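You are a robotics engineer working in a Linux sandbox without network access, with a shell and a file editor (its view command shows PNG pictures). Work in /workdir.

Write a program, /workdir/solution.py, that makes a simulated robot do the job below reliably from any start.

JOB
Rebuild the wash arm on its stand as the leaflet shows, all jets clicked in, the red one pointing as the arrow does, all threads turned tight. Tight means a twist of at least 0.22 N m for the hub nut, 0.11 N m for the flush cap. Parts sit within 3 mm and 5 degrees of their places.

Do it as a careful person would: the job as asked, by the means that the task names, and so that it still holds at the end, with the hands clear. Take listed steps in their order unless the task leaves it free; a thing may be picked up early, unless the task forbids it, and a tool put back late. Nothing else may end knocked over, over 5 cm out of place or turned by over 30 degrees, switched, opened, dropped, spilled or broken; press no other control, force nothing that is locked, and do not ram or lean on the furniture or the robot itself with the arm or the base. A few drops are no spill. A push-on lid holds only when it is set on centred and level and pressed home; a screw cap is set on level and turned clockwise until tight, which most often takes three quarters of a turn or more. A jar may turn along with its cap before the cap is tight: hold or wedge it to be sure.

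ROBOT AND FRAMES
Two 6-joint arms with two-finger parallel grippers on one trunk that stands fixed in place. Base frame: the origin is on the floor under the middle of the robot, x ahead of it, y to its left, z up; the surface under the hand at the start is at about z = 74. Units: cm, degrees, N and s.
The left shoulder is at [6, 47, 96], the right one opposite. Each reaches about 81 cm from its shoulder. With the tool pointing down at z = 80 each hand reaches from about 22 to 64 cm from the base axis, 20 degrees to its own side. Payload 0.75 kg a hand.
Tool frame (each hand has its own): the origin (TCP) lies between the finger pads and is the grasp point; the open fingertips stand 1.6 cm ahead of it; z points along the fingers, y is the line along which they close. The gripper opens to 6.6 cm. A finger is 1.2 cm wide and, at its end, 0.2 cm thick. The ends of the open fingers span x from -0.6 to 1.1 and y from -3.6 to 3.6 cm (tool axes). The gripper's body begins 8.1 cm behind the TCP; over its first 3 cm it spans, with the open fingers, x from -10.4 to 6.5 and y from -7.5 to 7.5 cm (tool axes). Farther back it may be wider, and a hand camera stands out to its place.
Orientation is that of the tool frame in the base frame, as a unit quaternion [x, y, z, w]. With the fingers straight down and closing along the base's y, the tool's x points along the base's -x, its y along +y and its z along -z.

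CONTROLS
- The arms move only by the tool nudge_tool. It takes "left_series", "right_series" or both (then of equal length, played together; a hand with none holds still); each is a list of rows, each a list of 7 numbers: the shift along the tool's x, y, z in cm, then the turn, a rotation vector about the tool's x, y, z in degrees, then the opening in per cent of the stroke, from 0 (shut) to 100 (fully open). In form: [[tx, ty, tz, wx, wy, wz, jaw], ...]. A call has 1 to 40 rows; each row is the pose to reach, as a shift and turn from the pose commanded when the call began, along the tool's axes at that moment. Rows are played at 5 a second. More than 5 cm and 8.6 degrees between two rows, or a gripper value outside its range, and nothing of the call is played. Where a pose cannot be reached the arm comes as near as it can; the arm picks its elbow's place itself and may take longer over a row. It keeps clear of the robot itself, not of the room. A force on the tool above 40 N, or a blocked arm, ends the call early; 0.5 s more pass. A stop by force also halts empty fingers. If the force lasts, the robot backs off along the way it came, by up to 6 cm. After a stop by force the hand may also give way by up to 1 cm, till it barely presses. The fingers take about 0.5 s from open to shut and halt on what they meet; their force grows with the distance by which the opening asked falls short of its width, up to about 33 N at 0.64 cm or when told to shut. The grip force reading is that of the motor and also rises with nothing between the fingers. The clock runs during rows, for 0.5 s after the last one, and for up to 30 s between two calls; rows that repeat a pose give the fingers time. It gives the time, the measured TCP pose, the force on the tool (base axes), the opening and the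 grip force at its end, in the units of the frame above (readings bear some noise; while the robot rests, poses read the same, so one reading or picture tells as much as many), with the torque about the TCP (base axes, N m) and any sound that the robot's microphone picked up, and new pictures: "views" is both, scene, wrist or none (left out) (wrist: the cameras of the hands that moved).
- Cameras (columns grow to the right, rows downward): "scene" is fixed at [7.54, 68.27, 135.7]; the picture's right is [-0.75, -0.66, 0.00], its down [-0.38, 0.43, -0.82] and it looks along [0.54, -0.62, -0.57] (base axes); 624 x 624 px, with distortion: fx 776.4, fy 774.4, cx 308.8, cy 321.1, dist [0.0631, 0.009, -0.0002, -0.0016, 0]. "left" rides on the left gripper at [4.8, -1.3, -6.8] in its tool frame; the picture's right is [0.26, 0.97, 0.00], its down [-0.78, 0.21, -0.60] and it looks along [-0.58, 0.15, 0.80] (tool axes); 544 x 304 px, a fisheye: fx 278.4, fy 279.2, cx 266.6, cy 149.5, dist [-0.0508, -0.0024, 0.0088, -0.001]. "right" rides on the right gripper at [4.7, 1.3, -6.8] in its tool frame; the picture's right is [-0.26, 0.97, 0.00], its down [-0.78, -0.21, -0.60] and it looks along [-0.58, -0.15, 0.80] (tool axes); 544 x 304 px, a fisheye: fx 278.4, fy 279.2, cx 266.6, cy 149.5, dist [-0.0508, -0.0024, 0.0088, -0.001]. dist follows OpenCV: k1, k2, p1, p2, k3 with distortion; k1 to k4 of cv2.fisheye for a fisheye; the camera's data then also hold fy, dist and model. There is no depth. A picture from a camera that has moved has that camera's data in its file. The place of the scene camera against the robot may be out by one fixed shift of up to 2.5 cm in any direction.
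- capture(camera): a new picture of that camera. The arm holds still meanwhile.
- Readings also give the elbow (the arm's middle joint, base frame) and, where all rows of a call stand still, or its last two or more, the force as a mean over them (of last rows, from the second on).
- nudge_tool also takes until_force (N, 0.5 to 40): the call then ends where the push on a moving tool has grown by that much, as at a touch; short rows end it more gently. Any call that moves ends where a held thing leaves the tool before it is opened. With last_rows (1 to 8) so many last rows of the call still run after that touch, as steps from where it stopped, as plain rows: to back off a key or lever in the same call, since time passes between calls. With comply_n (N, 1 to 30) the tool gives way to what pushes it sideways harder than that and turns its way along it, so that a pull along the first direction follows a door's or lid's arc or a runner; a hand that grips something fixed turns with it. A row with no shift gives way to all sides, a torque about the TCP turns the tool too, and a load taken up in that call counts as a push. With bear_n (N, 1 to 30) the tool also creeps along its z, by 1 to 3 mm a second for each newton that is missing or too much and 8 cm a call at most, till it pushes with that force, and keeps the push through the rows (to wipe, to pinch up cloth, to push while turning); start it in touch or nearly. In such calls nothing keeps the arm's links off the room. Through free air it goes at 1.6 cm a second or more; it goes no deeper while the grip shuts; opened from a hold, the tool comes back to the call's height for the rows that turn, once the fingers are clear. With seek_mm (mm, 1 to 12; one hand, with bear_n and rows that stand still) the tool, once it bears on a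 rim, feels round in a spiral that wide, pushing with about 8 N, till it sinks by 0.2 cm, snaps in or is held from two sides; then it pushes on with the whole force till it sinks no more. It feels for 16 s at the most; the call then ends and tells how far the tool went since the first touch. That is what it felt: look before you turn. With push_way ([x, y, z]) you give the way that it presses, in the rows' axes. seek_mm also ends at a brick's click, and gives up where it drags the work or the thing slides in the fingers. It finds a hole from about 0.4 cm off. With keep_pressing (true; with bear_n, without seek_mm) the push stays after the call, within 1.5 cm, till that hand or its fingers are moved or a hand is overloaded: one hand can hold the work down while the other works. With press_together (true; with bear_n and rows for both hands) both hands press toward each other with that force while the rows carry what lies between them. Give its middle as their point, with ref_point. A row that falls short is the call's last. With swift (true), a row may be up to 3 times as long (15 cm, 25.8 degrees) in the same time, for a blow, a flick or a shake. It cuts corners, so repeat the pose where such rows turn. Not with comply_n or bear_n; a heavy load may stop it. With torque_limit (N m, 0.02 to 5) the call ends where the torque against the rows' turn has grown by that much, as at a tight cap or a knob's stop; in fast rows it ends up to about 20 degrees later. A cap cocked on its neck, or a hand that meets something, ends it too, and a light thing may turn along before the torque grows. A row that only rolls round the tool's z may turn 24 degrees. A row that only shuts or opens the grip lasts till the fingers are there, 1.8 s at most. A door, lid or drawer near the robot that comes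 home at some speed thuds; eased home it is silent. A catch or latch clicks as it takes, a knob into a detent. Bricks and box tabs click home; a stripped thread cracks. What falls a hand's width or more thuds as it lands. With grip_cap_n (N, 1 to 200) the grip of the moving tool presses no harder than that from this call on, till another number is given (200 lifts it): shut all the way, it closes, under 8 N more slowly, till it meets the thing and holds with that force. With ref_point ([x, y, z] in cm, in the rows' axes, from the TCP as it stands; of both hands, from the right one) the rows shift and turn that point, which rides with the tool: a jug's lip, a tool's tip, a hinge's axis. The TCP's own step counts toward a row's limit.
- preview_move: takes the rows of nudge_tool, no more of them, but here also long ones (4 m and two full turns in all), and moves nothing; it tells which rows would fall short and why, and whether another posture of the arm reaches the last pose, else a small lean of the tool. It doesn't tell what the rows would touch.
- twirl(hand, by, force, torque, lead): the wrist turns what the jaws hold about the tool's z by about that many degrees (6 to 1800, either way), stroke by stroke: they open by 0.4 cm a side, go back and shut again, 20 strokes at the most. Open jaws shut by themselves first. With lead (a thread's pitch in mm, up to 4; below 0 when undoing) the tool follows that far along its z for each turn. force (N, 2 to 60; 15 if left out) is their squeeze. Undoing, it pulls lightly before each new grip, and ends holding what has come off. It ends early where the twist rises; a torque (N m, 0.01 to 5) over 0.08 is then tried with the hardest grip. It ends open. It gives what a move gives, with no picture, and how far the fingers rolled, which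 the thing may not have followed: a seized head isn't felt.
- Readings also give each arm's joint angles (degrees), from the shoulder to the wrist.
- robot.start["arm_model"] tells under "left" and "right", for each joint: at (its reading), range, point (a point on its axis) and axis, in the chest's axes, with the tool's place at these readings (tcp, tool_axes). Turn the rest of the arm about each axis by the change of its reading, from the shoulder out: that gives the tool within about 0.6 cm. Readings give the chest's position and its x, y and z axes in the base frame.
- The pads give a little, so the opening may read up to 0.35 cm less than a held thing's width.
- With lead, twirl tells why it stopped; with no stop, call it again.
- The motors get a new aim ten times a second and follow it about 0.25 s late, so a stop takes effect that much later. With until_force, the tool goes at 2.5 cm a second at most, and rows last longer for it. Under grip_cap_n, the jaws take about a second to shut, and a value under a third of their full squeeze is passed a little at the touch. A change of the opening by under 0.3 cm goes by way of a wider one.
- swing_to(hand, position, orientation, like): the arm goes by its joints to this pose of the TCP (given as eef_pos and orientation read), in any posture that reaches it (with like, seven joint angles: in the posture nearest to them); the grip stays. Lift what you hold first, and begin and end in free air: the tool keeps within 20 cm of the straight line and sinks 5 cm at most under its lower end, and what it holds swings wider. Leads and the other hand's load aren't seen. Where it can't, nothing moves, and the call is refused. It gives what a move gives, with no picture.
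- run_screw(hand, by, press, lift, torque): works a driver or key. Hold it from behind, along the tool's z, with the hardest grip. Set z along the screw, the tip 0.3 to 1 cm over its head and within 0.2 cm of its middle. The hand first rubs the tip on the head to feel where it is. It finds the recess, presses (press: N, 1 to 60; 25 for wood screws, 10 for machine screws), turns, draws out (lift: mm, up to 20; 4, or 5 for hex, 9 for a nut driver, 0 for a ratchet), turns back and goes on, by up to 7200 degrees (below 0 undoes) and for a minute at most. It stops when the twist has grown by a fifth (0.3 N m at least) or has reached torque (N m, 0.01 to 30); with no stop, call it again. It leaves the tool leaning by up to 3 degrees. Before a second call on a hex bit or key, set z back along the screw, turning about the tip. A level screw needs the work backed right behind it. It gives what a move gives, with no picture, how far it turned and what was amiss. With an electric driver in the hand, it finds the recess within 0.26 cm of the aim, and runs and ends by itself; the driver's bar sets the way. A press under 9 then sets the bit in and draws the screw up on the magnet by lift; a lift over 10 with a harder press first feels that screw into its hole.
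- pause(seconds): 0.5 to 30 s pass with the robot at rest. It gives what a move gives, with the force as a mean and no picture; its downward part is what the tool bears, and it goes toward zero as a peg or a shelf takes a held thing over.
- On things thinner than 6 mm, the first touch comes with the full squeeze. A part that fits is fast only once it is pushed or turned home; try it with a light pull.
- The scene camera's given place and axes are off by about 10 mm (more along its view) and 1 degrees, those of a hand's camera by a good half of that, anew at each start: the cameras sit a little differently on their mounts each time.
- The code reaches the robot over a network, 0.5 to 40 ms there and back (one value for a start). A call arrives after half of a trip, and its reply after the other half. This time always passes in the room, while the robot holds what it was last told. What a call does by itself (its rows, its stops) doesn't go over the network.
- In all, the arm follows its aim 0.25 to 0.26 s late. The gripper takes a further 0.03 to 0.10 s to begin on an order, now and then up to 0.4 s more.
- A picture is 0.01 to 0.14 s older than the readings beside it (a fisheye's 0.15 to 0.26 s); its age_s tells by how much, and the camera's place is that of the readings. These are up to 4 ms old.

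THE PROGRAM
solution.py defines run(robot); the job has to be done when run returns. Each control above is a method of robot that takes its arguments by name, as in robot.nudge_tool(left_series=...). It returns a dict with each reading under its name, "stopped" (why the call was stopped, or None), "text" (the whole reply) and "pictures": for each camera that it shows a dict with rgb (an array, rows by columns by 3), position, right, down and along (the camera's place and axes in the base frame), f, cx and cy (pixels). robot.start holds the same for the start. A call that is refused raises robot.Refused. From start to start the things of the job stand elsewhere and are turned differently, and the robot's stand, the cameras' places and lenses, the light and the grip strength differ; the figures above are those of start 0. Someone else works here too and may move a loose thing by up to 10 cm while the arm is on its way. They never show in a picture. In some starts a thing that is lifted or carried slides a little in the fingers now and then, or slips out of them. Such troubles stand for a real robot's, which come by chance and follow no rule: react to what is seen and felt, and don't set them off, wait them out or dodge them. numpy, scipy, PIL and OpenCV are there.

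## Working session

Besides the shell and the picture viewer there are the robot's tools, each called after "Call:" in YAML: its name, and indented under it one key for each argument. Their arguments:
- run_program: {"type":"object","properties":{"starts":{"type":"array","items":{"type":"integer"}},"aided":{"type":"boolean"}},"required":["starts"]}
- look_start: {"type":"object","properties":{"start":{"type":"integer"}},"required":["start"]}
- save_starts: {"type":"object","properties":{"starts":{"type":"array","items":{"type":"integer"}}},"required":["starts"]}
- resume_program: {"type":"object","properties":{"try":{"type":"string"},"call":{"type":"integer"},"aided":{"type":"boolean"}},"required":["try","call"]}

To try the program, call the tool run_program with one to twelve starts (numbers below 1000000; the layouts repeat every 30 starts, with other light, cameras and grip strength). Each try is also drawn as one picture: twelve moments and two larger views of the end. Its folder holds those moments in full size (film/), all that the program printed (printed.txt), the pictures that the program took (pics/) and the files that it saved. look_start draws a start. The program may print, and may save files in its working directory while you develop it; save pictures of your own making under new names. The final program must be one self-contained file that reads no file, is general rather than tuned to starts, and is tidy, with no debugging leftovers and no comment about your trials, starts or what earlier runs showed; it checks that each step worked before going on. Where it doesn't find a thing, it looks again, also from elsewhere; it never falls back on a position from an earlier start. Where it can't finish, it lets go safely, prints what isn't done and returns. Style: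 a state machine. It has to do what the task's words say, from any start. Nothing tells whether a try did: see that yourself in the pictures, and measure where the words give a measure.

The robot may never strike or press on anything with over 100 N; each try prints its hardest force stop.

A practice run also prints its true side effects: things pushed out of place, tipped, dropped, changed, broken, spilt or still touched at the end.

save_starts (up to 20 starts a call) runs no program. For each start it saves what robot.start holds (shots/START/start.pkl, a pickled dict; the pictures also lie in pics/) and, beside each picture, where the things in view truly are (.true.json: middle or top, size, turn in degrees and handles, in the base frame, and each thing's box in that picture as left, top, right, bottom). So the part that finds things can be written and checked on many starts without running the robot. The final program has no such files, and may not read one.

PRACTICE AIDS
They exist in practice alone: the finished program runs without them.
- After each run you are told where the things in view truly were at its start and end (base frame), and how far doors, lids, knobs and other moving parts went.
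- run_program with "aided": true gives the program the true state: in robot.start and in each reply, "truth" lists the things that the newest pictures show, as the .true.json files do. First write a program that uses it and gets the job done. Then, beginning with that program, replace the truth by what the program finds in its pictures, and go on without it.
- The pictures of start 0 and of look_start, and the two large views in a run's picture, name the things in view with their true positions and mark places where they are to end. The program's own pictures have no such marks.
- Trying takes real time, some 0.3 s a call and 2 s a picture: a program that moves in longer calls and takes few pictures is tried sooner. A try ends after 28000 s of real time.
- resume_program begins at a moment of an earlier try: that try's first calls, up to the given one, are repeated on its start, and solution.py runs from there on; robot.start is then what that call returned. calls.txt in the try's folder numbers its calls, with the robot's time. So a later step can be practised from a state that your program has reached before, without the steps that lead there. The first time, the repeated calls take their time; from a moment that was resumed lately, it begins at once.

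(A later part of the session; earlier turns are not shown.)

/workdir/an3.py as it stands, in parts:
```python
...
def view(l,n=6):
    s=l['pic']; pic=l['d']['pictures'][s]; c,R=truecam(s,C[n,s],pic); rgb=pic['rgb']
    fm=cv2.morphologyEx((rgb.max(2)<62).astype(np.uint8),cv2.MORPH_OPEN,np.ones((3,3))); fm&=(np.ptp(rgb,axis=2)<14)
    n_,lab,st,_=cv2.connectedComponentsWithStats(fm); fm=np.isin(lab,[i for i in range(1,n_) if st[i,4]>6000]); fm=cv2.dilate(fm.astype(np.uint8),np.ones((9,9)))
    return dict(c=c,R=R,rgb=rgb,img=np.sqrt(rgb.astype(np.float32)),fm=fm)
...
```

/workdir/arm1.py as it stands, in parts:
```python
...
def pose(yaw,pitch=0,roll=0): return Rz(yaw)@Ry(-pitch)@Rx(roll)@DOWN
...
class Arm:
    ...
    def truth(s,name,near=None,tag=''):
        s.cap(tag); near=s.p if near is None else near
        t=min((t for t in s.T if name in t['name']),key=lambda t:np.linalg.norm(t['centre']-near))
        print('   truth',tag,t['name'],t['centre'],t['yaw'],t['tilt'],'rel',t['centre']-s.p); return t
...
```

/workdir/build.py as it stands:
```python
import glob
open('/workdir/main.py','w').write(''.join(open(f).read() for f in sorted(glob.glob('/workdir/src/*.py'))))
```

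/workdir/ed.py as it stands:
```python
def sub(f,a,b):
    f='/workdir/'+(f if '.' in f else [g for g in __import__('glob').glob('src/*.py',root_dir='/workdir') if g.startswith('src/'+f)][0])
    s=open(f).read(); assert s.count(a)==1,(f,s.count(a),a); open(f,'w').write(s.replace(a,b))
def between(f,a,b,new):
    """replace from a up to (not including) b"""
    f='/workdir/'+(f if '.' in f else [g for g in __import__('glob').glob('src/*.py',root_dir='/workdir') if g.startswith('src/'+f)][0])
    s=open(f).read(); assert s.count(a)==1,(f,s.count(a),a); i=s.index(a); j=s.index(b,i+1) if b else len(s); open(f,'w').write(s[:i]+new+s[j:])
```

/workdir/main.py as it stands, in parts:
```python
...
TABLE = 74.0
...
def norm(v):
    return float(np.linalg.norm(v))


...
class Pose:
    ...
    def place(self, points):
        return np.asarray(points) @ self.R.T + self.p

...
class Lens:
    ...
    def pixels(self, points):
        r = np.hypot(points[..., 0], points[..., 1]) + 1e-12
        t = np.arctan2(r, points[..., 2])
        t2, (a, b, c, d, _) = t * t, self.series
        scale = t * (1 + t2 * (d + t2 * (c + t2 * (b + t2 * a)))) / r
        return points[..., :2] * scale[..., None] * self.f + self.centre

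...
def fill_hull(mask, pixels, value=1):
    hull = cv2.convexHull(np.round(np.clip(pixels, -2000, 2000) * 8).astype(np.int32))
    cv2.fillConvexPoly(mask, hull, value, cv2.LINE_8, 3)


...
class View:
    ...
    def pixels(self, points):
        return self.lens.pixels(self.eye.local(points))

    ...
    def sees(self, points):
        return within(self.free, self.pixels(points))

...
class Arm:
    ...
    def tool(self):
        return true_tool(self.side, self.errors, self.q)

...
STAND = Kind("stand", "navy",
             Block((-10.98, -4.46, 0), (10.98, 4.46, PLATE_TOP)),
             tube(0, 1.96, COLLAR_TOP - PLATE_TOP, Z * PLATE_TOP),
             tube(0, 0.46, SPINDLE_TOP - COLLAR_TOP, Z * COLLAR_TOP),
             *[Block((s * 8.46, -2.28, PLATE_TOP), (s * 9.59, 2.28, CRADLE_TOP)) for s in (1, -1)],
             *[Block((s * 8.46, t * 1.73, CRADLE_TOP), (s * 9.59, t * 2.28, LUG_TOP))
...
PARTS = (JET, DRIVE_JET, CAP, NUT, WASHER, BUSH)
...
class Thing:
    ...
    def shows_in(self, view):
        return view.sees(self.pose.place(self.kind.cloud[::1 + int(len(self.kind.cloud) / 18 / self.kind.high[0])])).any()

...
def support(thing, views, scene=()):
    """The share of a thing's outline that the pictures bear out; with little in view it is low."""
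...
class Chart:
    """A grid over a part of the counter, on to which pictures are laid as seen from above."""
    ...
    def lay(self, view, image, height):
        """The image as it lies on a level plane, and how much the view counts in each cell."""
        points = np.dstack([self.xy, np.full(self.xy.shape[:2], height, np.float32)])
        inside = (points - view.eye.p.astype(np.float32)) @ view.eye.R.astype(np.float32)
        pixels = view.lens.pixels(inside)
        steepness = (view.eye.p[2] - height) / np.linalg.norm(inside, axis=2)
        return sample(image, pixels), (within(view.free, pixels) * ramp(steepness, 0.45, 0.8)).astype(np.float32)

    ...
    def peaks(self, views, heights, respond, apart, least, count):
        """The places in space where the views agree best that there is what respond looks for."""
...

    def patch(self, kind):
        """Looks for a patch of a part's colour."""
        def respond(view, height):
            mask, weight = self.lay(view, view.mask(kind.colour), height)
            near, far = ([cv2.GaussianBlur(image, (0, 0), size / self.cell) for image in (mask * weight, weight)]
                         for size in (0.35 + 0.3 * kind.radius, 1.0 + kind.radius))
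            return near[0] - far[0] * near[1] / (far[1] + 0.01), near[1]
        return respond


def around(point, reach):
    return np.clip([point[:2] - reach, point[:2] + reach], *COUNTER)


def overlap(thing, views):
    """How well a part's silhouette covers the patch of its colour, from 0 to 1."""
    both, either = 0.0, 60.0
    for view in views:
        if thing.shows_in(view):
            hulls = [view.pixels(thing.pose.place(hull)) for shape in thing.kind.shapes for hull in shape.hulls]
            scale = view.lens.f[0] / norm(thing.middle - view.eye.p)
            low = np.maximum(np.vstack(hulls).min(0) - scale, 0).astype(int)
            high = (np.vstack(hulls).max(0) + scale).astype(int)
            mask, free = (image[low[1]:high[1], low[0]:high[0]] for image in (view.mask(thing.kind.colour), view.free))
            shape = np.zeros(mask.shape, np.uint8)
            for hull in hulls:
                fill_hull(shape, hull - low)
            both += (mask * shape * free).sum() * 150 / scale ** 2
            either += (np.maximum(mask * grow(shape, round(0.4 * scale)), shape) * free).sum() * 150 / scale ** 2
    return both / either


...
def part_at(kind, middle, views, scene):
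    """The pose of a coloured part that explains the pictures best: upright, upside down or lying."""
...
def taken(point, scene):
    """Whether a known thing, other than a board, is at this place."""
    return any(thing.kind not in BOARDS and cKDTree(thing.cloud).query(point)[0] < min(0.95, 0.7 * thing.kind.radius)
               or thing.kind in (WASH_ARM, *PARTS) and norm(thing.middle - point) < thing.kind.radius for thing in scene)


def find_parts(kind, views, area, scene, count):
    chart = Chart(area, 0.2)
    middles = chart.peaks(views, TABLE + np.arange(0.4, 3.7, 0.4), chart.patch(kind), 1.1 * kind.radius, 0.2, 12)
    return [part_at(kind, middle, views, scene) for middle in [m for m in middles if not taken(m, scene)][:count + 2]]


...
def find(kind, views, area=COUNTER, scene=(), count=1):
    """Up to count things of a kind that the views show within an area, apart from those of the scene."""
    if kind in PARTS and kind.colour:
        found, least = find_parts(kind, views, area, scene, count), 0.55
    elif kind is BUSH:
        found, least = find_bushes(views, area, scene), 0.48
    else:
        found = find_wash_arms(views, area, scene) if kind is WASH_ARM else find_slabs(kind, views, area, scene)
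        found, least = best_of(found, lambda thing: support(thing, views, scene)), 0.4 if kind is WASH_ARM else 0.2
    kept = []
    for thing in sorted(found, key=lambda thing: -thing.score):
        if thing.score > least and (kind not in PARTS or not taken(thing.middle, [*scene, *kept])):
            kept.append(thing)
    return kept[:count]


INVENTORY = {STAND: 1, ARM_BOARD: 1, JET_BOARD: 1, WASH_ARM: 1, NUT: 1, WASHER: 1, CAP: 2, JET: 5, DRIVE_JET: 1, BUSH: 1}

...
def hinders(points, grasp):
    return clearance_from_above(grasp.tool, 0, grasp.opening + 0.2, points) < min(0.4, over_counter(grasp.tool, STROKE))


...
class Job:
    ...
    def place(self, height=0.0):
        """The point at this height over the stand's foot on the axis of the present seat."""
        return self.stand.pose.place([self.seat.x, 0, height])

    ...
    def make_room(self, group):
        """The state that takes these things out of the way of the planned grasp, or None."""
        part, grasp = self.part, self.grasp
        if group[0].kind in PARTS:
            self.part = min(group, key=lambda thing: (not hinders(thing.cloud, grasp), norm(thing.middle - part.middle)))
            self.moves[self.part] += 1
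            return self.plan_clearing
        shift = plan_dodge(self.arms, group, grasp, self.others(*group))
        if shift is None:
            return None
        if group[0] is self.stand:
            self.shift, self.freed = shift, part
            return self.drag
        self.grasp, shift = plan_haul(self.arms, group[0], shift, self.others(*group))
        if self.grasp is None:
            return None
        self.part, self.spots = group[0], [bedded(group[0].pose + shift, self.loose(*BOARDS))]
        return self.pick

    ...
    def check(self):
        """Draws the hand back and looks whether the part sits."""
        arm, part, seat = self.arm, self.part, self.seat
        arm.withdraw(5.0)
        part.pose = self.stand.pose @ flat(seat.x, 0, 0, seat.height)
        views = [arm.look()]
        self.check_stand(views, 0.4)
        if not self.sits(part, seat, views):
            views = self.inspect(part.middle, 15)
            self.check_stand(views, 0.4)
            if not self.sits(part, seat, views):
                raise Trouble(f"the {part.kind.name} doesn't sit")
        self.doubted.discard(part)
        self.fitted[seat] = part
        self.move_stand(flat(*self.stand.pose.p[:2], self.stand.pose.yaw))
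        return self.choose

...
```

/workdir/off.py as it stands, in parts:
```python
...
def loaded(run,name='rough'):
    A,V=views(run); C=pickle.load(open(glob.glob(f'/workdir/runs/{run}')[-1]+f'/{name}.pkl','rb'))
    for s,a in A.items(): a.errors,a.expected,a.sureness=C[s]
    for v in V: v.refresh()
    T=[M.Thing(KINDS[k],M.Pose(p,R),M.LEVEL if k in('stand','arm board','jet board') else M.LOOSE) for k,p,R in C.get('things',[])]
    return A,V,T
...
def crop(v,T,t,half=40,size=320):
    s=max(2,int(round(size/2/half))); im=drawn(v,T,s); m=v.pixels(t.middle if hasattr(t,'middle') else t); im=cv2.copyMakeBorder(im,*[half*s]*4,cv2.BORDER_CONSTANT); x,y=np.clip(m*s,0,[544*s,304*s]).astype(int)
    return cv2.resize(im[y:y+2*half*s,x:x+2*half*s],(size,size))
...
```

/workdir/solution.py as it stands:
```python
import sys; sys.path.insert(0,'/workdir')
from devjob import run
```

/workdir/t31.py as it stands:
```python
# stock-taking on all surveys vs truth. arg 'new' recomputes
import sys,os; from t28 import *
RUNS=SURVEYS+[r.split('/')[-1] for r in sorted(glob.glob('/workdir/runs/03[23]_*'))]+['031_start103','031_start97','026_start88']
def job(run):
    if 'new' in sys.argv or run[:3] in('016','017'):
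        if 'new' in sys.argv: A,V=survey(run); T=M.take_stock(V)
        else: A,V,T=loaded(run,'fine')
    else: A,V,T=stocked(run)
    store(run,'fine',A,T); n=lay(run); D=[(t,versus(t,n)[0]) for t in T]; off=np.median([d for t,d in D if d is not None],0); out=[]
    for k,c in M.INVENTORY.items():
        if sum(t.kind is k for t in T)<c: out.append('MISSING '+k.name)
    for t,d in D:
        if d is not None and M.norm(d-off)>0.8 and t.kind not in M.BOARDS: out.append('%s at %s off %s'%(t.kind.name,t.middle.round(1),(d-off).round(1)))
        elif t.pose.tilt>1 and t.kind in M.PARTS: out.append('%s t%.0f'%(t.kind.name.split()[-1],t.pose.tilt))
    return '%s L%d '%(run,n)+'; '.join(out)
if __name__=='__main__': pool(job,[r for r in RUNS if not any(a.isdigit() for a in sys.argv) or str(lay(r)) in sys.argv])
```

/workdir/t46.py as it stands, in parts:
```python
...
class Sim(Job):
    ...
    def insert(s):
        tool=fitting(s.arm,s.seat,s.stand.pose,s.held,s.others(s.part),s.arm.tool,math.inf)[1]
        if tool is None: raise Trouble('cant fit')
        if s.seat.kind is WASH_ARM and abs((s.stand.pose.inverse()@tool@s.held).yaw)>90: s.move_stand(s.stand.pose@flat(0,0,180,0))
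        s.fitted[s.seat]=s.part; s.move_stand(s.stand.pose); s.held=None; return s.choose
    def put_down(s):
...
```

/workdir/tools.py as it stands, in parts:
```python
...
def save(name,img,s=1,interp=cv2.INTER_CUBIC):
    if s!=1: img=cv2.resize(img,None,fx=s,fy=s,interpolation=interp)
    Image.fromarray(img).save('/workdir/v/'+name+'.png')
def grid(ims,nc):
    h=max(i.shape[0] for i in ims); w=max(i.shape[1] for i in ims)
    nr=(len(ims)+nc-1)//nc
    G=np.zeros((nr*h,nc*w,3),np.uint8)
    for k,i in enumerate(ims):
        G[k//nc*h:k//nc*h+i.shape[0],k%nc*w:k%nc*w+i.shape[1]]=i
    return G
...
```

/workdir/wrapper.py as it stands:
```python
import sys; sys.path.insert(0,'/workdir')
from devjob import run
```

```bash
cd /workdir; python3 - <<'E'
from ed import *
sub('h','''        part, grasp = self.part, self.grasp
        if group[0].kind in PARTS:
            self.part = min(group, key=lambda thing: (not hinders(thing.cloud, grasp), norm(thing.middle - part.middle)))
            self.moves[self.part] += 1
            return self.plan_clearing
''','''        part, grasp = self.part, self.grasp
        blocking = [thing for thing in group if hinders(thing.cloud, grasp)]
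        if not blocking:
            return None
        if group[0].kind in PARTS:
            self.part = min(blocking, key=lambda thing: norm(thing.middle - part.middle))
            self.ground = np.r_[self.ground, grasp.tool.place(list(itertools.product([0], range(-6, 7, 3), range(-15, 4, 3))))]
            self.moves[self.part] += 1
            return self.plan_clearing
''')
sub('h','''        self.fitted[seat] = part
''','''        self.fitted[seat], self.moves = part, Counter({STAND: self.moves[STAND]})
''')
E
python3 build.py; sed -i 's/s.fitted\[s.seat\]=s.part; /s.fitted[s.seat]=s.part; s.moves=Counter({STAND:s.moves[STAND]}); /' t46.py; sleep 400; cat t46a.out | cut -c1-900
```

```text
ok L16 s1 017_start46 picks 33 cpu 163 
ok L17 s1 017_start47 picks 33 cpu 156 
ok L18 s1 033_start138 picks 19 cpu 71 
FAIL L19 s1 017_start49 picks 23 cpu 93 drag [-21.   3.] | bush>[28.  6.] | DROP bearing bush [29.  5.] t0 | SHOVE hub nut [69. 36.] | nut>[28.  6.] | cap>[ 38. -25.]t15 | DROP spray jet [ 62. -20.] t90 | jet>[ 29. -21.]t90 | jet>[ 36. -20.] | jet>[ 28. -21.]t90 | jet>[ 31. -18.] | DROP spray jet [ 32. -12.] t90 | jet>[ 27. -20.]t90 | jet>[ 31. -18.] | !spray jet, search: search | !spray jet, search: search | !spray jet, search: search | !spray jet, search: search | !spray jet, search: search | !spray jet, search: search | !spray jet, search: search
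ok L20 s1 033_start140 picks 19 cpu 47 
ok L21 s1 033_start141 picks 15 cpu 24 
ok L22 s1 017_start52 picks 20 cpu 59 
ok L23 s1 017_start53 picks 24 cpu 70 
ok L24 s1 033_start144 picks 21 cpu 52 
ok L25 s1 033_start145 picks 22 cpu 50 
ok L26 s1 033_start146 picks 19 cpu 40 
ok L27 s1 033_start147 picks 23 cpu 88 
ok L28 s1 026_start88 picks 21 cpu 54 
ok L29 s1 033_start149 picks 19 cpu 37 RISKY bearing bush 1034
```

```bash
cd /workdir; export OMP_NUM_THREADS=1 OPENBLAS_NUM_THREADS=1; timeout 300 python3 t31.py new 19 6; cat t28.py | head -30
```

```text
017_start49 L19 MISSING spray jet; cap t23; jet t91
032_start126 L6 MISSING flush cap; MISSING spray jet; stand at [36.6 -0.4 78.6] off [-5.4 -0.5 -0.1]; wash arm at [54.8 26.8 77. ] off [-2.8 -2.   0. ]; hub nut at [56.4 11.3 74.9] off [-4.2 -2.1  0. ]; thrust washer at [50.7 13.1 74.4] off [-4.1 -1.7  0. ]
# survey of a run: store, and show crops of a place
import sys; from off import *
import off
def survey(run):
    L=logof(run)[:77]; R=Fake(L[0][2]); A={s:M.Arm(R,s) for s in M.SIGN}; V=[]
    for name,k,r in L:
        if name=='capture': a=A[k['camera']]; V.append(M.View(a,r['pictures'][a.side]))
        elif 'left_eef_pos' in r:
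            for a in A.values(): a.read(r)
    return A,V
def stocked(run):
    import devjob as DJ
    A,V=survey(run); n=[int(l.split()[0]) for l in open(f'runs/{run}/snap/index')][1]; J,_=DJ.load(f'runs/{run}/snap/{n}.pkl',None)
    for a in J.arms: A[a.side].errors=a.errors
    for v in V: v.refresh()
    return A,V,J.things
if __name__=='__main__':
    A,V,T=stocked(sys.argv[1]); p=np.array(sys.argv[2:5],float)
    W=[v for v in V if v.sees(p)]
    save('a',grid([crop(v,[],p,40,240) for v in W],4)); print(len(W))
```

```bash
cd /workdir; cat > t49.py <<'E'
from t31 import *
A,V,T=loaded('017_start49','fine')
for t in T:
    if t.kind is M.JET: print('found',t.middle,t.pose.tilt)
for x in truth(19):
    if 'jet' in x['name']: print(x['name'],x['centre'],x.get('size'))
for x in truth(19):
    if x['name']=='spray jet' and min(M.norm(t.middle-x['centre']) for t in T if t.kind is M.JET)>2:
        p=np.array(x['centre']); W=[v for v in V if v.sees(p)]; print(p,len(W))
        save('a',grid([crop(v,T,p,40,240) for v in W],4))
E
python3 t49.py
```

```text
found [ 62.39 -21.78  75.36] 0.005912960143495514
found [ 49.88 -24.67  75.37] 0.0020325140993998824
found [ 40.62 -17.94  75.37] 0.00602204120025955
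found [ 58.01 -50.34  74.78] 90.83361386489389
spray jet [50.0, -25.3, 75.4] [1.6, 1.6, 2.9]
spray jet [56.1, -51.4, 75.5] [1.6, 1.6, 2.9]
spray jet [62.5, -22.5, 75.4] [1.6, 1.6, 2.9]
spray jet [40.8, -18.5, 75.4] [1.6, 1.6, 2.9]
spray jet [57.9, -51.1, 74.8] [1.6, 1.6, 2.9]
drive jet [61.5, -45.5, 75.4] [1.6, 2.5, 2.9]
jet board [57.0, -36.0, 74.9] [18.0, 21.0, 1.9]
[ 56.1 -51.4  75.5] 4
```

View /workdir/v/a.png

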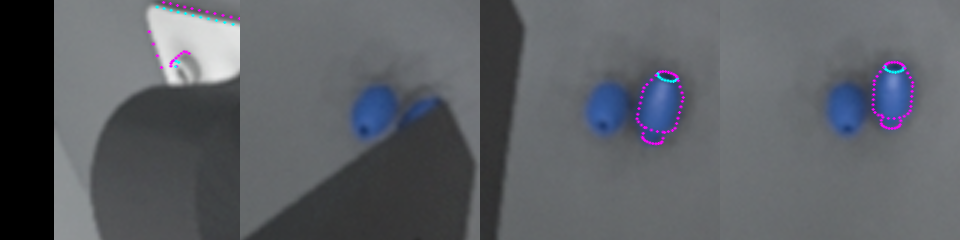

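```bash
cd /workdir; grep -n "def fill_hull" -A6 src/*.py; grep -n "def shows_in" -A8 src/*.py; python3 - <<'E'
from ed import *
sub('f','''    def patch(self, kind):
        """Looks for a patch of a part's colour."""
        def respond(view, height):
            mask, weight = self.lay(view, view.mask(kind.colour), height)
''','''    def patch(self, kind, known):
        """Looks for a patch of a part's colour that the known things don't account for."""
        def respond(view, height):
            mask = view.mask(kind.colour).copy()
            for hull in [hull for thing in known if thing.shows_in(view) for hull in silhouette(thing, view)]:
                cv2.fillConvexPoly(mask, cv2.convexHull(np.round(hull).astype(np.int32)), 0)
            mask, weight = self.lay(view, mask, height)
''')
sub('f','''def overlap(thing, views):''','''def silhouette(thing, view):
    """The convex pieces of a thing's shape in a picture."""
    return [view.pixels(thing.pose.place(hull)) for shape in thing.kind.shapes for hull in shape.hulls]


def overlap(thing, views):''')
sub('f','''            hulls = [view.pixels(thing.pose.place(hull)) for shape in thing.kind.shapes for hull in shape.hulls]
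''','''            hulls = silhouette(thing, view)
''')
sub('f','''    chart = Chart(area, 0.2)
    middles = chart.peaks(views, TABLE + np.arange(0.4, 3.7, 0.4), chart.patch(kind), 1.1 * kind.radius, 0.2, 12)
''','''    chart = Chart(area, 0.2)
    patch = chart.patch(kind, [thing for thing in scene if thing.kind is kind])
    middles = chart.peaks(views, TABLE + np.arange(0.4, 3.7, 0.4), patch, 1.1 * kind.radius, 0.2, 12)
''')
sub('f','''            kept.append(thing)
    return kept[:count]
''','''            kept.append(thing)
    if 0 < len(kept) < count:
        kept += find(kind, views, area, [*scene, *kept], count - len(kept))
    return kept[:count]
''')
E
python3 build.py; export OMP_NUM_THREADS=1 OPENBLAS_NUM_THREADS=1; timeout 300 python3 t31.py new 19 17 16 1
```

```text
src/b_camera.py:43:def fill_hull(mask, pixels, value=1):
src/b_camera.py-44-    hull = cv2.convexHull(np.round(np.clip(pixels, -2000, 2000) * 8).astype(np.int32))
src/b_camera.py-45-    cv2.fillConvexPoly(mask, hull, value, cv2.LINE_8, 3)
src/b_camera.py-46-
src/b_camera.py-47-
src/b_camera.py-48-def grow(mask, by):
src/b_camera.py-49-    disc = cv2.getStructuringElement(cv2.MORPH_ELLIPSE, (2 * by + 1, 2 * by + 1))
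src/e_fit.py:62:    def shows_in(self, view):
src/e_fit.py-63-        return view.sees(self.pose.place(self.kind.cloud[::1 + int(len(self.kind.cloud) / 18 / self.kind.high[0])])).any()
src/e_fit.py-64-
src/e_fit.py-65-    def trace(self, view, scene=()):
src/e_fit.py-66-        """The outline that the view should show, where no finger or other thing hides it."""
src/e_fit.py-67-        points, tangents, outward, weights = self.kind.outline(self.pose.local(view.eye.p))
src/e_fit.py-68-        world = self.pose.place([points, points + 0.01 * tangents, points + 0.01 * outward])
src/e_fit.py-69-        pixels, ahead, outside = view.pixels(world)
src/e_fit.py-70-        normals = (ahead - pixels)[:, ::-1] * [1, -1]
016_start31 L1 nut t17; cap t95; jet t90; jet t58
017_start46 L16 washer t31; jet t93
017_start47 L17 jet t72; jet t2; jet t4
017_start49 L19 MISSING spray jet; cap t23; jet t91
```

```bash
cd /workdir; python3 - <<'E'
from ed import *
sub('f','''                cv2.fillConvexPoly(mask, cv2.convexHull(np.round(hull).astype(np.int32)), 0)
''','''                fill_hull(mask, hull, 0)
''')
E
python3 build.py; cat >> t49.py <<'E'
chart=M.Chart(M.around(p,8),0.2); K=[t for t in T if t.kind is M.JET]
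mid=chart.peaks(V,M.TABLE+np.arange(0.4,3.7,0.4),chart.patch(M.JET,K),.85,.05,12); print(mid,[M.taken(m,T) for m in mid])
for m in mid[:1]:
    t=M.part_at(M.JET,m,V,T); print(t.middle,t.pose.tilt,t.score,M.support(t,V,T),M.overlap(t,V),M.taken(t.middle,T))
    save('a',grid([crop(v,T+[t],p,40,240) for v in W],4))
E
python3 t49.py | tail -3
```

```text
[ 56.1 -51.4  75.5] 4
[array([ 56.1, -50.4,  76. ]), array([ 56.3, -51.2,  74.8])] [False, False]
[ 56.14 -50.79  75.37] 0.002578617478907703 0.5366484419700787 0.39255746092566735 0.6207394230144899 False
```

```bash
cd /workdir; python3 - <<'E'
from ed import *
sub('f','''find_parts(kind, views, area, scene, count), 0.55''','''find_parts(kind, views, area, scene, count), 0.52''')
E
python3 build.py; python3 -m pyflakes main.py 2>/dev/null; cp wrapper.py solution.py; cp main.py old038.py; ls resume.txt 2>/dev/null
```

```text
(no output)
```

Call:
run_program:
  starts: [181,186,187,190,191,196,198,200,202,203,207,209]

```text
start 181: the program ran to its end; ended at 1816 s after 1010 calls; force stops 0; side effects: none; picture: runs/038_start181/film.png
truly, at the start (base frame, cm): service stand middle [53.3, 6.2, 78.7], turned -23.0 degrees; bearing bush middle [46.8, 41.8, 75.5], turned 23.0 degrees; wash arm middle [43.1, 23.7, 76.8], turned -171.0 degrees; thrust washer middle [58.2, 44.2, 74.4], turned -84.0 degrees; hub nut middle [71.1, 39.3, 75.5], turned -156.0 degrees; flush cap middle [40.2, -17.8, 75.1], turned 83.0 degrees; flush cap middle [54.5, -42.0, 75.3], turned -4.0 degrees; spray jet middle [60.7, -41.0, 75.1], turned 174.0 degrees; spray jet middle [44.7, -17.7, 74.8], turned 171.0 degrees; spray jet middle [54.5, -31.2, 76.2], turned 129.0 degrees; spray jet middle [35.7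, -21.4, 75.4], turned 53.0 degrees; spray jet middle [35.1, -2.9, 75.4], turned -156.0 degrees; drive jet middle [52.1, -45.9, 75.4], turned -121.0 degrees; arm board middle [57.0, 29.0, 74.7], turned -90.0 degrees; jet board middle [52.0, -31.0, 74.9], turned -90.0 degrees
truly, at the end (base frame, cm): service stand middle [35.0, -2.4, 78.7], turned -30.0 degrees; bearing bush middle [35.0, -2.4, 78.9], turned -30.0 degrees; wash arm middle [34.9, -2.4, 80.0], turned 150.0 degrees; thrust washer middle [35.0, -2.4, 81.5], turned -141.0 degrees; hub nut middle [35.0, -2.4, 82.9], turned -82.0 degrees; flush cap middle [47.3, -9.5, 81.3], turned 154.0 degrees; flush cap middle [22.6, 4.8, 81.3], turned -158.0 degrees; spray jet middle [28.4, 1.4, 80.7], turned 121.0 degrees; spray jet middle [31.0, -0.1, 80.7], turned -94.0 degrees; spray jet middle [38.8, -4.6, 80.7], turned 150.0 degrees; spray jet middle [41.4, -6.1, 80.7], turned 82.0 degrees; spray jet middle [44.0, -7.6, 80.7], turned -63.0 degrees; drive jet middle [26.1, 3.3, 80.6], turned 150.0 degrees; jet board middle [52.0, -31.0, 74.9], turned -90.0 degrees; arm board middle [57.0, 29.0, 74.7], turned -90.0 degrees

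start 186: the program ran to its end; ended at 1690 s after 941 calls; force stops 0; side effects: none; picture: runs/038_start186/film.png
truly, at the start (base frame, cm): service stand middle [41.7, 1.8, 78.7], turned -68.0 degrees; bearing bush middle [59.8, 1.2, 75.5], turned 66.0 degrees; wash arm middle [57.3, 30.5, 77.1], turned 4.0 degrees; thrust washer middle [54.5, 16.4, 74.4], turned -32.0 degrees; hub nut middle [60.3, 15.1, 75.0], turned 169.0 degrees; flush cap middle [58.6, -16.9, 75.1], turned 116.0 degrees; flush cap middle [59.2, -24.6, 75.9], turned 24.0 degrees; spray jet middle [59.6, -9.6, 75.4], turned -51.0 degrees; spray jet middle [35.4, -25.0, 75.4], turned 13.0 degrees; spray jet middle [41.3, -17.8, 75.4], turned -81.0 degrees; spray jet middle [57.8, -43.2, 75.4], turned 117.0 degrees; spray jet middle [64.8, 5.3, 75.4], turned 16.0 degrees; drive jet middle [36.3, -14.9, 75.4], turned -128.0 degrees; jet board middle [52.0, -31.0, 74.9], turned -90.0 degrees; arm board middle [56.7, 33.6, 74.7], turned -92.0 degrees
truly, at the end (base frame, cm): service stand middle [30.5, -2.9, 78.7], turned -74.0 degrees; wash arm middle [30.5, -3.0, 80.0], turned -75.0 degrees; thrust washer middle [30.5, -3.0, 81.5], turned -69.0 degrees; hub nut middle [30.5, -2.9, 82.9], turned 23.0 degrees; flush cap middle [26.7, 10.8, 81.3], turned 149.0 degrees; flush cap middle [34.3, -16.8, 81.3], turned 39.0 degrees; spray jet middle [32.5, -10.3, 80.7], turned 103.0 degrees; spray jet middle [29.3, 1.3, 80.7], turned 29.0 degrees; spray jet middle [28.5, 4.2, 80.7], turned -161.0 degrees; spray jet middle [31.7, -7.4, 80.7], turned -172.0 degrees; spray jet middle [27.7, 7.1, 80.7], turned -57.0 degrees; drive jet middle [32.9, -13.3, 80.6], turned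 -75.0 degrees; jet board middle [52.0, -31.0, 74.9], turned -90.0 degrees; arm board middle [56.7, 33.6, 74.7], turned -92.0 degrees

start 187: the program ran to its end; ended at 1509 s after 840 calls; force stops 0; side effects: none; picture: runs/038_start187/film.png
truly, at the start (base frame, cm): service stand middle [46.0, -8.2, 78.7], turned -108.0 degrees; bearing bush middle [36.1, 36.6, 75.5], turned -171.0 degrees; wash arm middle [61.5, 10.7, 76.2], turned 82.0 degrees; thrust washer middle [48.3, 35.5, 75.2], turned 112.0 degrees; hub nut middle [37.1, 43.6, 75.0], turned -77.0 degrees; flush cap middle [62.9, -9.5, 75.1], turned -62.0 degrees; flush cap middle [38.8, -43.0, 75.1], turned 36.0 degrees; spray jet middle [59.1, -17.8, 75.4], turned 110.0 degrees; spray jet middle [43.0, -36.3, 76.2], turned -145.0 degrees; spray jet middle [36.9, -27.4, 74.8], turned 101.0 degrees; spray jet middle [44.0, -46.2, 75.4], turned 134.0 degrees; spray jet middle [61.5, -38.9, 76.2], turned -103.0 degrees; drive jet middle [64.8, -19.3, 75.4], turned 70.0 degrees; arm board middle [57.0, 29.0, 74.7], turned -90.0 degrees; jet board middle [52.0, -31.0, 74.9], turned -90.0 degrees
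truly, at the end (base frame, cm): service stand middle [31.9, -2.6, 78.7], turned -109.0 degrees; wash arm middle [32.0, -2.6, 80.0], turned 72.0 degrees; thrust washer middle [32.0, -2.7, 81.5], turned 75.0 degrees; hub nut middle [31.9, -2.6, 82.9], turned -110.0 degrees; flush cap middle [36.5, 11.0, 81.2], turned -23.0 degrees; flush cap middle [27.5, -16.2, 81.3], turned 106.0 degrees; spray jet middle [33.4, 1.7, 80.7], turned 143.0 degrees; spray jet middle [28.7, -12.5, 80.7], turned -98.0 degrees; spray jet middle [34.4, 4.5, 80.7], turned 145.0 degrees; spray jet middle [29.6, -9.7, 80.7], turned -167.0 degrees; spray jet middle [30.6, -6.9, 80.7], turned -59.0 degrees; drive jet middle [35.7, 7.2, 80.6], turned 71.0 degrees; jet board middle [52.0, -31.0, 74.9], turned -90.0 degrees; arm board middle [57.0, 29.0, 74.7], turned -90.0 degrees

start 190: the program ran to its end; ended at 1579 s after 746 calls; force stops 0; side effects: none; picture: runs/038_start190/film.png
truly, at the start (base frame, cm): service stand middle [39.3, -6.9, 78.7], turned 23.0 degrees; bearing bush middle [61.5, -13.1, 75.5], turned 165.0 degrees; wash arm middle [47.8, 17.2, 77.1], turned -4.0 degrees; thrust washer middle [43.6, 35.4, 74.4], turned 28.0 degrees; hub nut middle [58.0, 26.1, 75.8], turned 59.0 degrees; flush cap middle [47.8, -56.4, 75.1], turned -155.0 degrees; flush cap middle [34.7, -27.3, 75.1], turned 79.0 degrees; spray jet middle [51.5, -29.4, 75.4], turned 136.0 degrees; spray jet middle [57.8, -48.7, 76.2], turned 124.0 degrees; spray jet middle [53.8, -34.0, 76.2], turned 153.0 degrees; spray jet middle [60.4, -23.2, 75.4], turned 72.0 degrees; spray jet middle [42.5, -37.2, 76.2], turned -18.0 degrees; drive jet middle [46.5, -26.0, 75.4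], turned -2.0 degrees; jet board middle [52.0, -41.0, 74.9], turned -90.0 degrees; arm board middle [57.7, 20.2, 74.7], turned -89.0 degrees
truly, at the end (base frame, cm): service stand middle [33.6, -13.9, 78.7], turned 26.0 degrees; bearing bush middle [33.6, -13.9, 78.9], turned -143.0 degrees; wash arm middle [33.6, -13.9, 80.0], turned 26.0 degrees; thrust washer middle [33.6, -13.9, 81.5], turned -46.0 degrees; hub nut middle [33.6, -13.9, 82.9], turned -91.0 degrees; flush cap middle [46.5, -7.6, 81.3], turned -63.0 degrees; flush cap middle [20.8, -20.1, 81.3], turned 157.0 degrees; spray jet middle [55.8, -26.7, 75.4], turned 108.0 degrees; spray jet middle [29.6, -15.8, 80.7], turned 170.0 degrees; spray jet middle [24.2, -18.5, 80.7], turned -169.0 degrees; spray jet middle [37.7, -11.9, 80.7], turned 80.0 degrees; spray jet middle [26.9, -17.2, 80.7], turned 15.0 degrees; drive jet middle [46.5, -26.0, 75.4], turned -2.0 degrees; jet board middle [52.0, -41.0, 74.9], turned -90.0 degrees; arm board middle [57.7, 20.2, 74.7], turned -89.0 degrees

start 191: the program ran to its end; ended at 1733 s after 967 calls; force stops 0; side effects: none; picture: runs/038_start191/film.png
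truly, at the start (base frame, cm): service stand middle [51.2, -11.4, 78.7], turned 179.0 degrees; bearing bush middle [66.2, 34.8, 76.3], turned -106.0 degrees; wash arm middle [40.6, 43.5, 76.3], turned 150.0 degrees; thrust washer middle [33.5, -6.4, 74.4], turned 109.0 degrees; hub nut middle [36.9, 15.7, 75.0], turned 32.0 degrees; flush cap middle [53.5, -34.3, 75.9], turned 85.0 degrees; flush cap middle [54.4, -0.6, 75.1], turned -176.0 degrees; spray jet middle [53.9, -19.0, 75.4], turned 177.0 degrees; spray jet middle [35.1, -26.8, 75.4], turned 179.0 degrees; spray jet middle [43.1, -21.5, 75.4], turned -178.0 degrees; spray jet middle [36.0, -38.9, 75.4], turned -141.0 degrees; spray jet middle [53.8, 4.8, 75.4], turned 17.0 degrees; drive jet middle [47.8, -27.6, 76.2], turned 40.0 degrees; jet board middle [53.1, -31.2, 74.9], turned -89.0 degrees; arm board middle [55.3, 31.7, 74.7], turned -92.0 degrees
truly, at the end (base frame, cm): service stand middle [37.9, 11.3, 78.7], turned -179.0 degrees; wash arm middle [38.0, 11.3, 80.0], turned -179.0 degrees; thrust washer middle [37.9, 11.3, 81.5], turned -4.0 degrees; hub nut middle [37.9, 11.3, 82.9], turned 1.0 degrees; flush cap middle [23.7, 11.2, 81.2], turned -150.0 degrees; flush cap middle [52.3, 11.5, 81.3], turned 38.0 degrees; spray jet middle [33.5, 11.3, 80.7], turned -139.0 degrees; spray jet middle [42.5, 11.4, 80.7], turned -71.0 degrees; spray jet middle [45.5, 11.4, 80.7], turned 37.0 degrees; spray jet middle [30.5, 11.3, 80.7], turned -139.0 degrees; spray jet middle [48.5, 11.5, 80.7], turned 28.0 degrees; drive jet middle [27.5, 11.7, 80.6], turned -179.0 degrees; jet board middle [53.1, -31.2, 74.9], turned -89.0 degrees; arm board middle [55.3, 31.7, 74.7], turned -92.0 degrees

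start 196: the program ran to its end; ended at 1635 s after 977 calls; force stops 0; side effects: none; picture: runs/038_start196/film.png
truly, at the start (base frame, cm): service stand middle [58.7, -7.5, 78.7], turned 88.0 degrees; bearing bush middle [72.5, 30.2, 76.3], turned 109.0 degrees; wash arm middle [45.2, 41.2, 75.7], turned 6.0 degrees; thrust washer middle [51.1, 20.9, 75.1], turned 164.0 degrees; hub nut middle [54.4, 9.4, 75.0], turned 133.0 degrees; flush cap middle [48.1, -9.2, 75.1], turned -68.0 degrees; flush cap middle [58.5, -24.2, 75.9], turned -15.0 degrees; spray jet middle [56.8, -43.8, 74.8], turned -13.0 degrees; spray jet middle [68.2, -39.4, 75.4], turned 151.0 degrees; spray jet middle [44.4, -21.9, 75.4], turned -49.0 degrees; spray jet middle [50.9, -22.5, 76.2], turned -92.0 degrees; spray jet middle [46.8, -27.6, 76.2], turned -1.0 degrees; drive jet middle [40.7, 0.0, 75.4], turned 149.0 degrees; jet board middle [57.0, -31.0, 74.9], turned -90.0 degrees
truly, at the end (base frame, cm): service stand middle [30.6, -3.3, 78.7], turned 93.0 degrees; wash arm middle [30.6, -3.3, 80.0], turned 93.0 degrees; hub nut middle [30.6, -3.3, 82.9], turned 21.0 degrees; flush cap middle [31.4, -17.6, 81.3], turned 12.0 degrees; flush cap middle [29.9, 11.0, 81.2], turned -13.0 degrees; spray jet middle [30.2, 4.2, 80.7], turned 46.0 degrees; spray jet middle [30.4, 1.2, 80.7], turned 76.0 degrees; spray jet middle [31.2, -13.8, 80.7], turned 1.0 degrees; spray jet middle [30.9, -7.8, 80.7], turned -63.0 degrees; spray jet middle [31.0, -10.8, 80.7], turned 30.0 degrees; drive jet middle [30.5, 7.2, 80.6], turned 92.0 degrees; jet board middle [57.0, -31.0, 74.9], turned -90.0 degrees; arm board middle [62.2, 30.5, 74.7], turned -88.0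 degrees

start 198: the program ran to its end; ended at 2060 s after 1165 calls; force stops 0; side effects: none; picture: runs/038_start198/film.png
truly, at the start (base frame, cm): service stand middle [43.8, -4.2, 78.7], turned -179.0 degrees; bearing bush middle [40.4, 5.7, 75.5], turned 129.0 degrees; wash arm middle [41.1, 18.0, 75.7], turned -20.0 degrees; thrust washer middle [66.4, 28.5, 75.2], turned 158.0 degrees; hub nut middle [57.3, 36.2, 75.8], turned -10.0 degrees; flush cap middle [57.8, -10.9, 75.1], turned 97.0 degrees; flush cap middle [40.2, -26.3, 75.5], turned 30.0 degrees; spray jet middle [44.2, -13.3, 75.4], turned 128.0 degrees; spray jet middle [47.2, -17.5, 75.4], turned -4.0 degrees; spray jet middle [63.0, -30.5, 75.4], turned -49.0 degrees; spray jet middle [54.2, -31.3, 76.2], turned -19.0 degrees; spray jet middle [49.7, -42.8, 75.4], turned -105.0 degrees; drive jet middle [36.0, -39.1, 75.4], turned -107.0 degrees; jet board middle [52.0, -31.0, 74.9], turned -90.0 degrees; arm board middle [55.5, 30.3, 74.7], turned -93.0 degrees; wash arm leaflet middle [76.8, -12.0, 87.3], turned -94.0 degrees
truly, at the end (base frame, cm): service stand middle [36.4, -12.4, 78.7], turned -179.0 degrees; bearing bush middle [36.4, -12.4, 78.9], turned 90.0 degrees; wash arm middle [36.4, -12.4, 80.0], turned -179.0 degrees; thrust washer middle [36.3, -12.4, 81.5], turned 177.0 degrees; hub nut middle [36.4, -12.4, 82.9], turned -110.0 degrees; flush cap middle [50.7, -12.1, 81.3], turned 84.0 degrees; flush cap middle [40.2, -26.3, 75.5], turned 30.0 degrees; spray jet middle [38.8, -46.2, 75.5], turned 24.0 degrees; spray jet middle [34.2, -28.2, 75.5], turned 109.0 degrees; spray jet middle [54.2, -31.3, 76.2], turned -19.0 degrees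; spray jet middle [49.7, -42.8, 75.4], turned -105.0 degrees; drive jet middle [36.0, -39.1, 75.4], turned -107.0 degrees; jet board middle [52.0, -31.0, 74.9], turned -90.0 degrees; arm board middle [55.5, 30.3, 74.7], turned -93.0 degrees

start 200: the program ran to its end; ended at 1853 s after 1102 calls; force stops 0; side effects: none; picture: runs/038_start200/film.png
truly, at the start (base frame, cm): service stand middle [40.1, 0.3, 78.7], turned 5.0 degrees; bearing bush middle [74.0, 35.6, 76.3], turned 178.0 degrees; wash arm middle [41.4, 38.6, 76.2], turned -126.0 degrees; thrust washer middle [57.6, 25.7, 75.2], turned -150.0 degrees; hub nut middle [74.5, 29.7, 75.8], turned 156.0 degrees; flush cap middle [31.2, -20.4, 75.1], turned -124.0 degrees; flush cap middle [37.0, -13.5, 75.1], turned -95.0 degrees; spray jet middle [65.0, -27.0, 75.4], turned 37.0 degrees; spray jet middle [47.6, -44.8, 75.4], turned 26.0 degrees; spray jet middle [61.3, -18.1, 75.4], turned 120.0 degrees; spray jet middle [64.7, -17.4, 75.4], turned -65.0 degrees; drive jet middle [51.0, -27.6, 76.2], turned -173.0 degrees; arm board middle [59.3, 29.1, 74.7], turned -91.0 degrees; jet board middle [52.0, -31.0, 74.9], turned -90.0 degrees
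truly, at the end (base frame, cm): service stand middle [38.1, 12.3, 78.7], turned 5.0 degrees; wash arm middle [38.2, 12.3, 80.0], turned -175.0 degrees; thrust washer middle [38.1, 12.3, 81.5], turned -122.0 degrees; hub nut middle [38.1, 12.3, 82.9], turned -13.0 degrees; flush cap middle [24.0, 11.0, 81.2], turned 18.0 degrees; flush cap middle [52.5, 13.6, 81.3], turned 39.0 degrees; spray jet middle [33.7, 11.9, 80.7], turned 83.0 degrees; spray jet middle [30.8, 11.6, 80.7], turned 103.0 degrees; spray jet middle [48.7, 13.2, 80.7], turned -66.0 degrees; spray jet middle [45.7, 13.0, 80.7], turned -159.0 degrees; spray jet middle [42.7, 12.7, 80.7], turned -2.0 degrees; drive jet middle [27.7, 11.8, 80.6], turned -175.0 degrees; jet board middle [52.0, -31.0, 74.9], turned -90.0 degrees; arm board middle [59.3, 29.1, 74.7], turned -91.0 degrees

start 202: the program ran to its end; ended at 1850 s after 1039 calls; force stops 0; side effects: none; picture: runs/038_start202/film.png
truly, at the start (base frame, cm): service stand middle [55.3, -9.1, 78.7], turned 43.0 degrees; bearing bush middle [67.0, 27.8, 76.3], turned -146.0 degrees; wash arm middle [64.7, 16.9, 77.1], turned -3.0 degrees; thrust washer middle [41.8, 28.6, 75.2], turned -32.0 degrees; hub nut middle [65.3, 33.6, 75.6], turned -71.0 degrees; flush cap middle [71.6, -38.3, 75.1], turned -122.0 degrees; flush cap middle [30.9, -24.1, 75.1], turned 43.0 degrees; spray jet middle [53.7, -43.8, 76.2], turned -55.0 degrees; spray jet middle [48.2, -46.2, 75.4], turned -60.0 degrees; spray jet middle [41.3, -23.6, 75.4], turned -65.0 degrees; spray jet middle [39.8, -27.6, 75.4], turned -120.0 degrees; spray jet middle [41.1, -18.6, 75.4], turned 70.0 degrees; drive jet middle [44.8, -21.4,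 74.7], turned 46.0 degrees; jet board middle [52.0, -36.0, 74.9], turned -90.0 degrees; arm board middle [57.4, 23.6, 74.7], turned -88.0 degrees
truly, at the end (base frame, cm): service stand middle [37.4, 1.1, 78.7], turned 44.0 degrees; wash arm middle [37.4, 1.0, 80.0], turned 44.0 degrees; thrust washer middle [37.4, 1.0, 81.5], turned -59.0 degrees; hub nut middle [37.4, 1.1, 82.9], turned 144.0 degrees; flush cap middle [47.7, 11.0, 81.2], turned -10.0 degrees; flush cap middle [27.1, -8.9, 81.3], turned 118.0 degrees; spray jet middle [42.8, 6.3, 80.7], turned -33.0 degrees; spray jet middle [32.0, -4.2, 80.7], turned -4.0 degrees; spray jet middle [40.6, 4.2, 80.7], turned -43.0 degrees; spray jet middle [29.9, -6.3, 80.7], turned -73.0 degrees; spray jet middle [34.2, -2.1, 80.7], turned 83.0 degrees; drive jet middle [45.2, 8.0, 80.6], turned 43.0 degrees; jet board middle [52.0, -36.0, 74.9], turned -90.0 degrees; arm board middle [57.4, 23.6, 74.7], turned -88.0 degrees

start 203: the program ran to its end; ended at 1663 s after 901 calls; force stops 0; side effects: none; picture: runs/038_start203/film.png
truly, at the start (base frame, cm): service stand middle [38.0, 0.4, 78.7], turned -172.0 degrees; bearing bush middle [43.4, 13.0, 75.5], turned -132.0 degrees; wash arm middle [64.5, 37.8, 76.5], turned -120.0 degrees; thrust washer middle [50.6, 28.6, 75.2], turned -137.0 degrees; hub nut middle [41.6, 35.2, 75.8], turned -164.0 degrees; flush cap middle [38.8, -44.1, 75.1], turned 1.0 degrees; flush cap middle [56.6, -14.0, 75.1], turned 106.0 degrees; spray jet middle [54.1, -46.0, 74.8], turned -135.0 degrees; spray jet middle [44.7, -18.2, 75.4], turned 163.0 degrees; spray jet middle [51.1, -45.3, 75.4], turned -140.0 degrees; spray jet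 middle [53.4, -18.7, 75.4], turned -9.0 degrees; spray jet middle [36.6, -13.5, 75.4], turned -54.0 degrees; drive jet middle [60.8, -34.8, 76.2], turned 24.0 degrees; jet board middle [52.0, -31.0, 74.9], turned -90.0 degrees
truly, at the end (base frame, cm): service stand middle [38.7, 12.9, 78.7], turned 180.0 degrees; wash arm middle [38.7, 12.8, 80.0], turned 180.0 degrees; thrust washer middle [38.7, 12.8, 81.5], turned -153.0 degrees; hub nut middle [38.7, 12.9, 82.9], turned -90.0 degrees; flush cap middle [24.4, 12.9, 81.2], turned 42.0 degrees; flush cap middle [53.0, 12.7, 81.3], turned -49.0 degrees; spray jet middle [31.2, 12.8, 80.7], turned 69.0 degrees; spray jet middle [46.2, 12.8, 80.7], turned 96.0 degrees; spray jet middle [34.2, 12.8, 80.7], turned -61.0 degrees; spray jet middle [43.2, 12.8, 80.7], turned -23.0 degrees; spray jet middle [49.2, 12.7, 80.7], turned 61.0 degrees; drive jet middle [28.2, 13.3, 80.6], turned -180.0 degrees; jet board middle [52.0, -31.0, 74.9], turned -90.0 degrees; arm board middle [56.2, 29.4, 74.7], turned -90.0 degrees

start 207: the program ran to its end; ended at 1637 s after 920 calls; force stops 0; side effects: none; picture: runs/038_start207/film.png
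truly, at the start (base frame, cm): service stand middle [38.2, -4.9, 78.7], turned 175.0 degrees; bearing bush middle [58.5, 11.4, 75.5], turned 170.0 degrees; wash arm middle [56.7, 20.5, 77.1], turned 173.0 degrees; thrust washer middle [71.7, 33.2, 75.1], turned 20.0 degrees; hub nut middle [33.7, 14.7, 75.0], turned 174.0 degrees; flush cap middle [44.1, -17.5, 75.1], turned 38.0 degrees; flush cap middle [68.2, -51.5, 75.1], turned -113.0 degrees; spray jet middle [60.2, -1.4, 75.4], turned 62.0 degrees; spray jet middle [56.9, -44.5, 76.2], turned 89.0 degrees; spray jet middle [61.0, -22.6, 75.4], turned -83.0 degrees; spray jet middle [57.8, -26.8, 76.2], turned 175.0 degrees; spray jet middle [48.9, -45.9, 75.4], turned 142.0 degrees; drive jet middle [54.7, -50.7, 75.4], turned -86.0 degrees; jet board middle [51.8, -36.0, 74.9], turned -87.0 degrees; arm board middle [57.0, 24.0, 74.7], turned -90.0 degrees
truly, at the end (base frame, cm): service stand middle [37.5, -14.5, 78.7], turned -176.0 degrees; bearing bush middle [37.5, -14.5, 78.9], turned 160.0 degrees; wash arm middle [37.5, -14.6, 80.0], turned 4.0 degrees; thrust washer middle [37.5, -14.5, 81.5], turned -90.0 degrees; hub nut middle [37.5, -14.5, 82.9], turned 65.0 degrees; flush cap middle [23.3, -15.6, 81.3], turned -14.0 degrees; flush cap middle [51.8, -13.6, 81.2], turned -70.0 degrees; spray jet middle [45.0, -14.1, 80.7], turned -27.0 degrees; spray jet middle [30.1, -15.1, 80.7], turned 141.0 degrees; spray jet middle [42.0, -14.3, 80.7], turned -36.0 degrees; spray jet middle [33.1, -14.9, 80.7], turned -158.0 degrees; spray jet middle [27.1, -15.3, 80.7], turned -168.0 degrees; drive jet middle [48.0, -14.3, 80.6], turned 4.0 degrees; jet board middle [51.8, -36.0, 74.9], turned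 -87.0 degrees; arm board middle [57.0, 24.0, 74.7], turned -90.0 degrees

start 209: the program ran to its end; ended at 1569 s after 896 calls; force stops 0; side effects: none; picture: runs/038_start209/film.png
truly, at the start (base frame, cm): service stand middle [53.2, -9.8, 78.7], turned -66.0 degrees; bearing bush middle [68.4, 8.0, 75.5], turned -175.0 degrees; wash arm middle [46.2, 16.9, 76.7], turned -2.0 degrees; thrust washer middle [46.6, 28.9, 75.2], turned -19.0 degrees; hub nut middle [54.8, 26.1, 75.8], turned -83.0 degrees; flush cap middle [68.9, -29.1, 75.1], turned 28.0 degrees; flush cap middle [53.0, -38.7, 75.9], turned -109.0 degrees; spray jet middle [41.9, -10.2, 75.4], turned 51.0 degrees; spray jet middle [49.2, -49.6, 75.4], turned 116.0 degrees; spray jet middle [59.3, -48.2, 75.4], turned -17.0 degrees; spray jet middle [69.2, -40.9, 75.4], turned 110.0 degrees; spray jet middle [43.8, -29.6, 75.4], turned -55.0 degrees; drive jet middle [40.7, -17.4, 75.4], turned -56.0 degrees; jet board middle [57.0, -36.0, 74.9], turned -90.0 degrees
truly, at the end (base frame, cm): service stand middle [34.7, -1.5, 78.7], turned -59.0 degrees; bearing bush middle [34.8, -1.6, 78.9], turned 124.0 degrees; wash arm middle [34.8, -1.6, 80.0], turned 121.0 degrees; thrust washer middle [34.8, -1.5, 81.5], turned -57.0 degrees; hub nut middle [34.7, -1.5, 82.9], turned -26.0 degrees; flush cap middle [27.5, 10.7, 81.2], turned 102.0 degrees; flush cap middle [42.1, -13.9, 81.3], turned -9.0 degrees; spray jet middle [40.2, -10.6, 80.7], turned -150.0 degrees; spray jet middle [37.1, -5.5, 80.7], turned -167.0 degrees; spray jet middle [31.0, 4.8, 80.7], turned 56.0 degrees; spray jet middle [32.5, 2.3, 80.7], turned 104.0 degrees; spray jet middle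 [38.7, -8.0, 80.7], turned 9.0 degrees; drive jet middle [29.8, 7.6, 80.6], turned 121.0 degrees; jet board middle [57.0, -36.0, 74.9], turned -90.0 degrees
```

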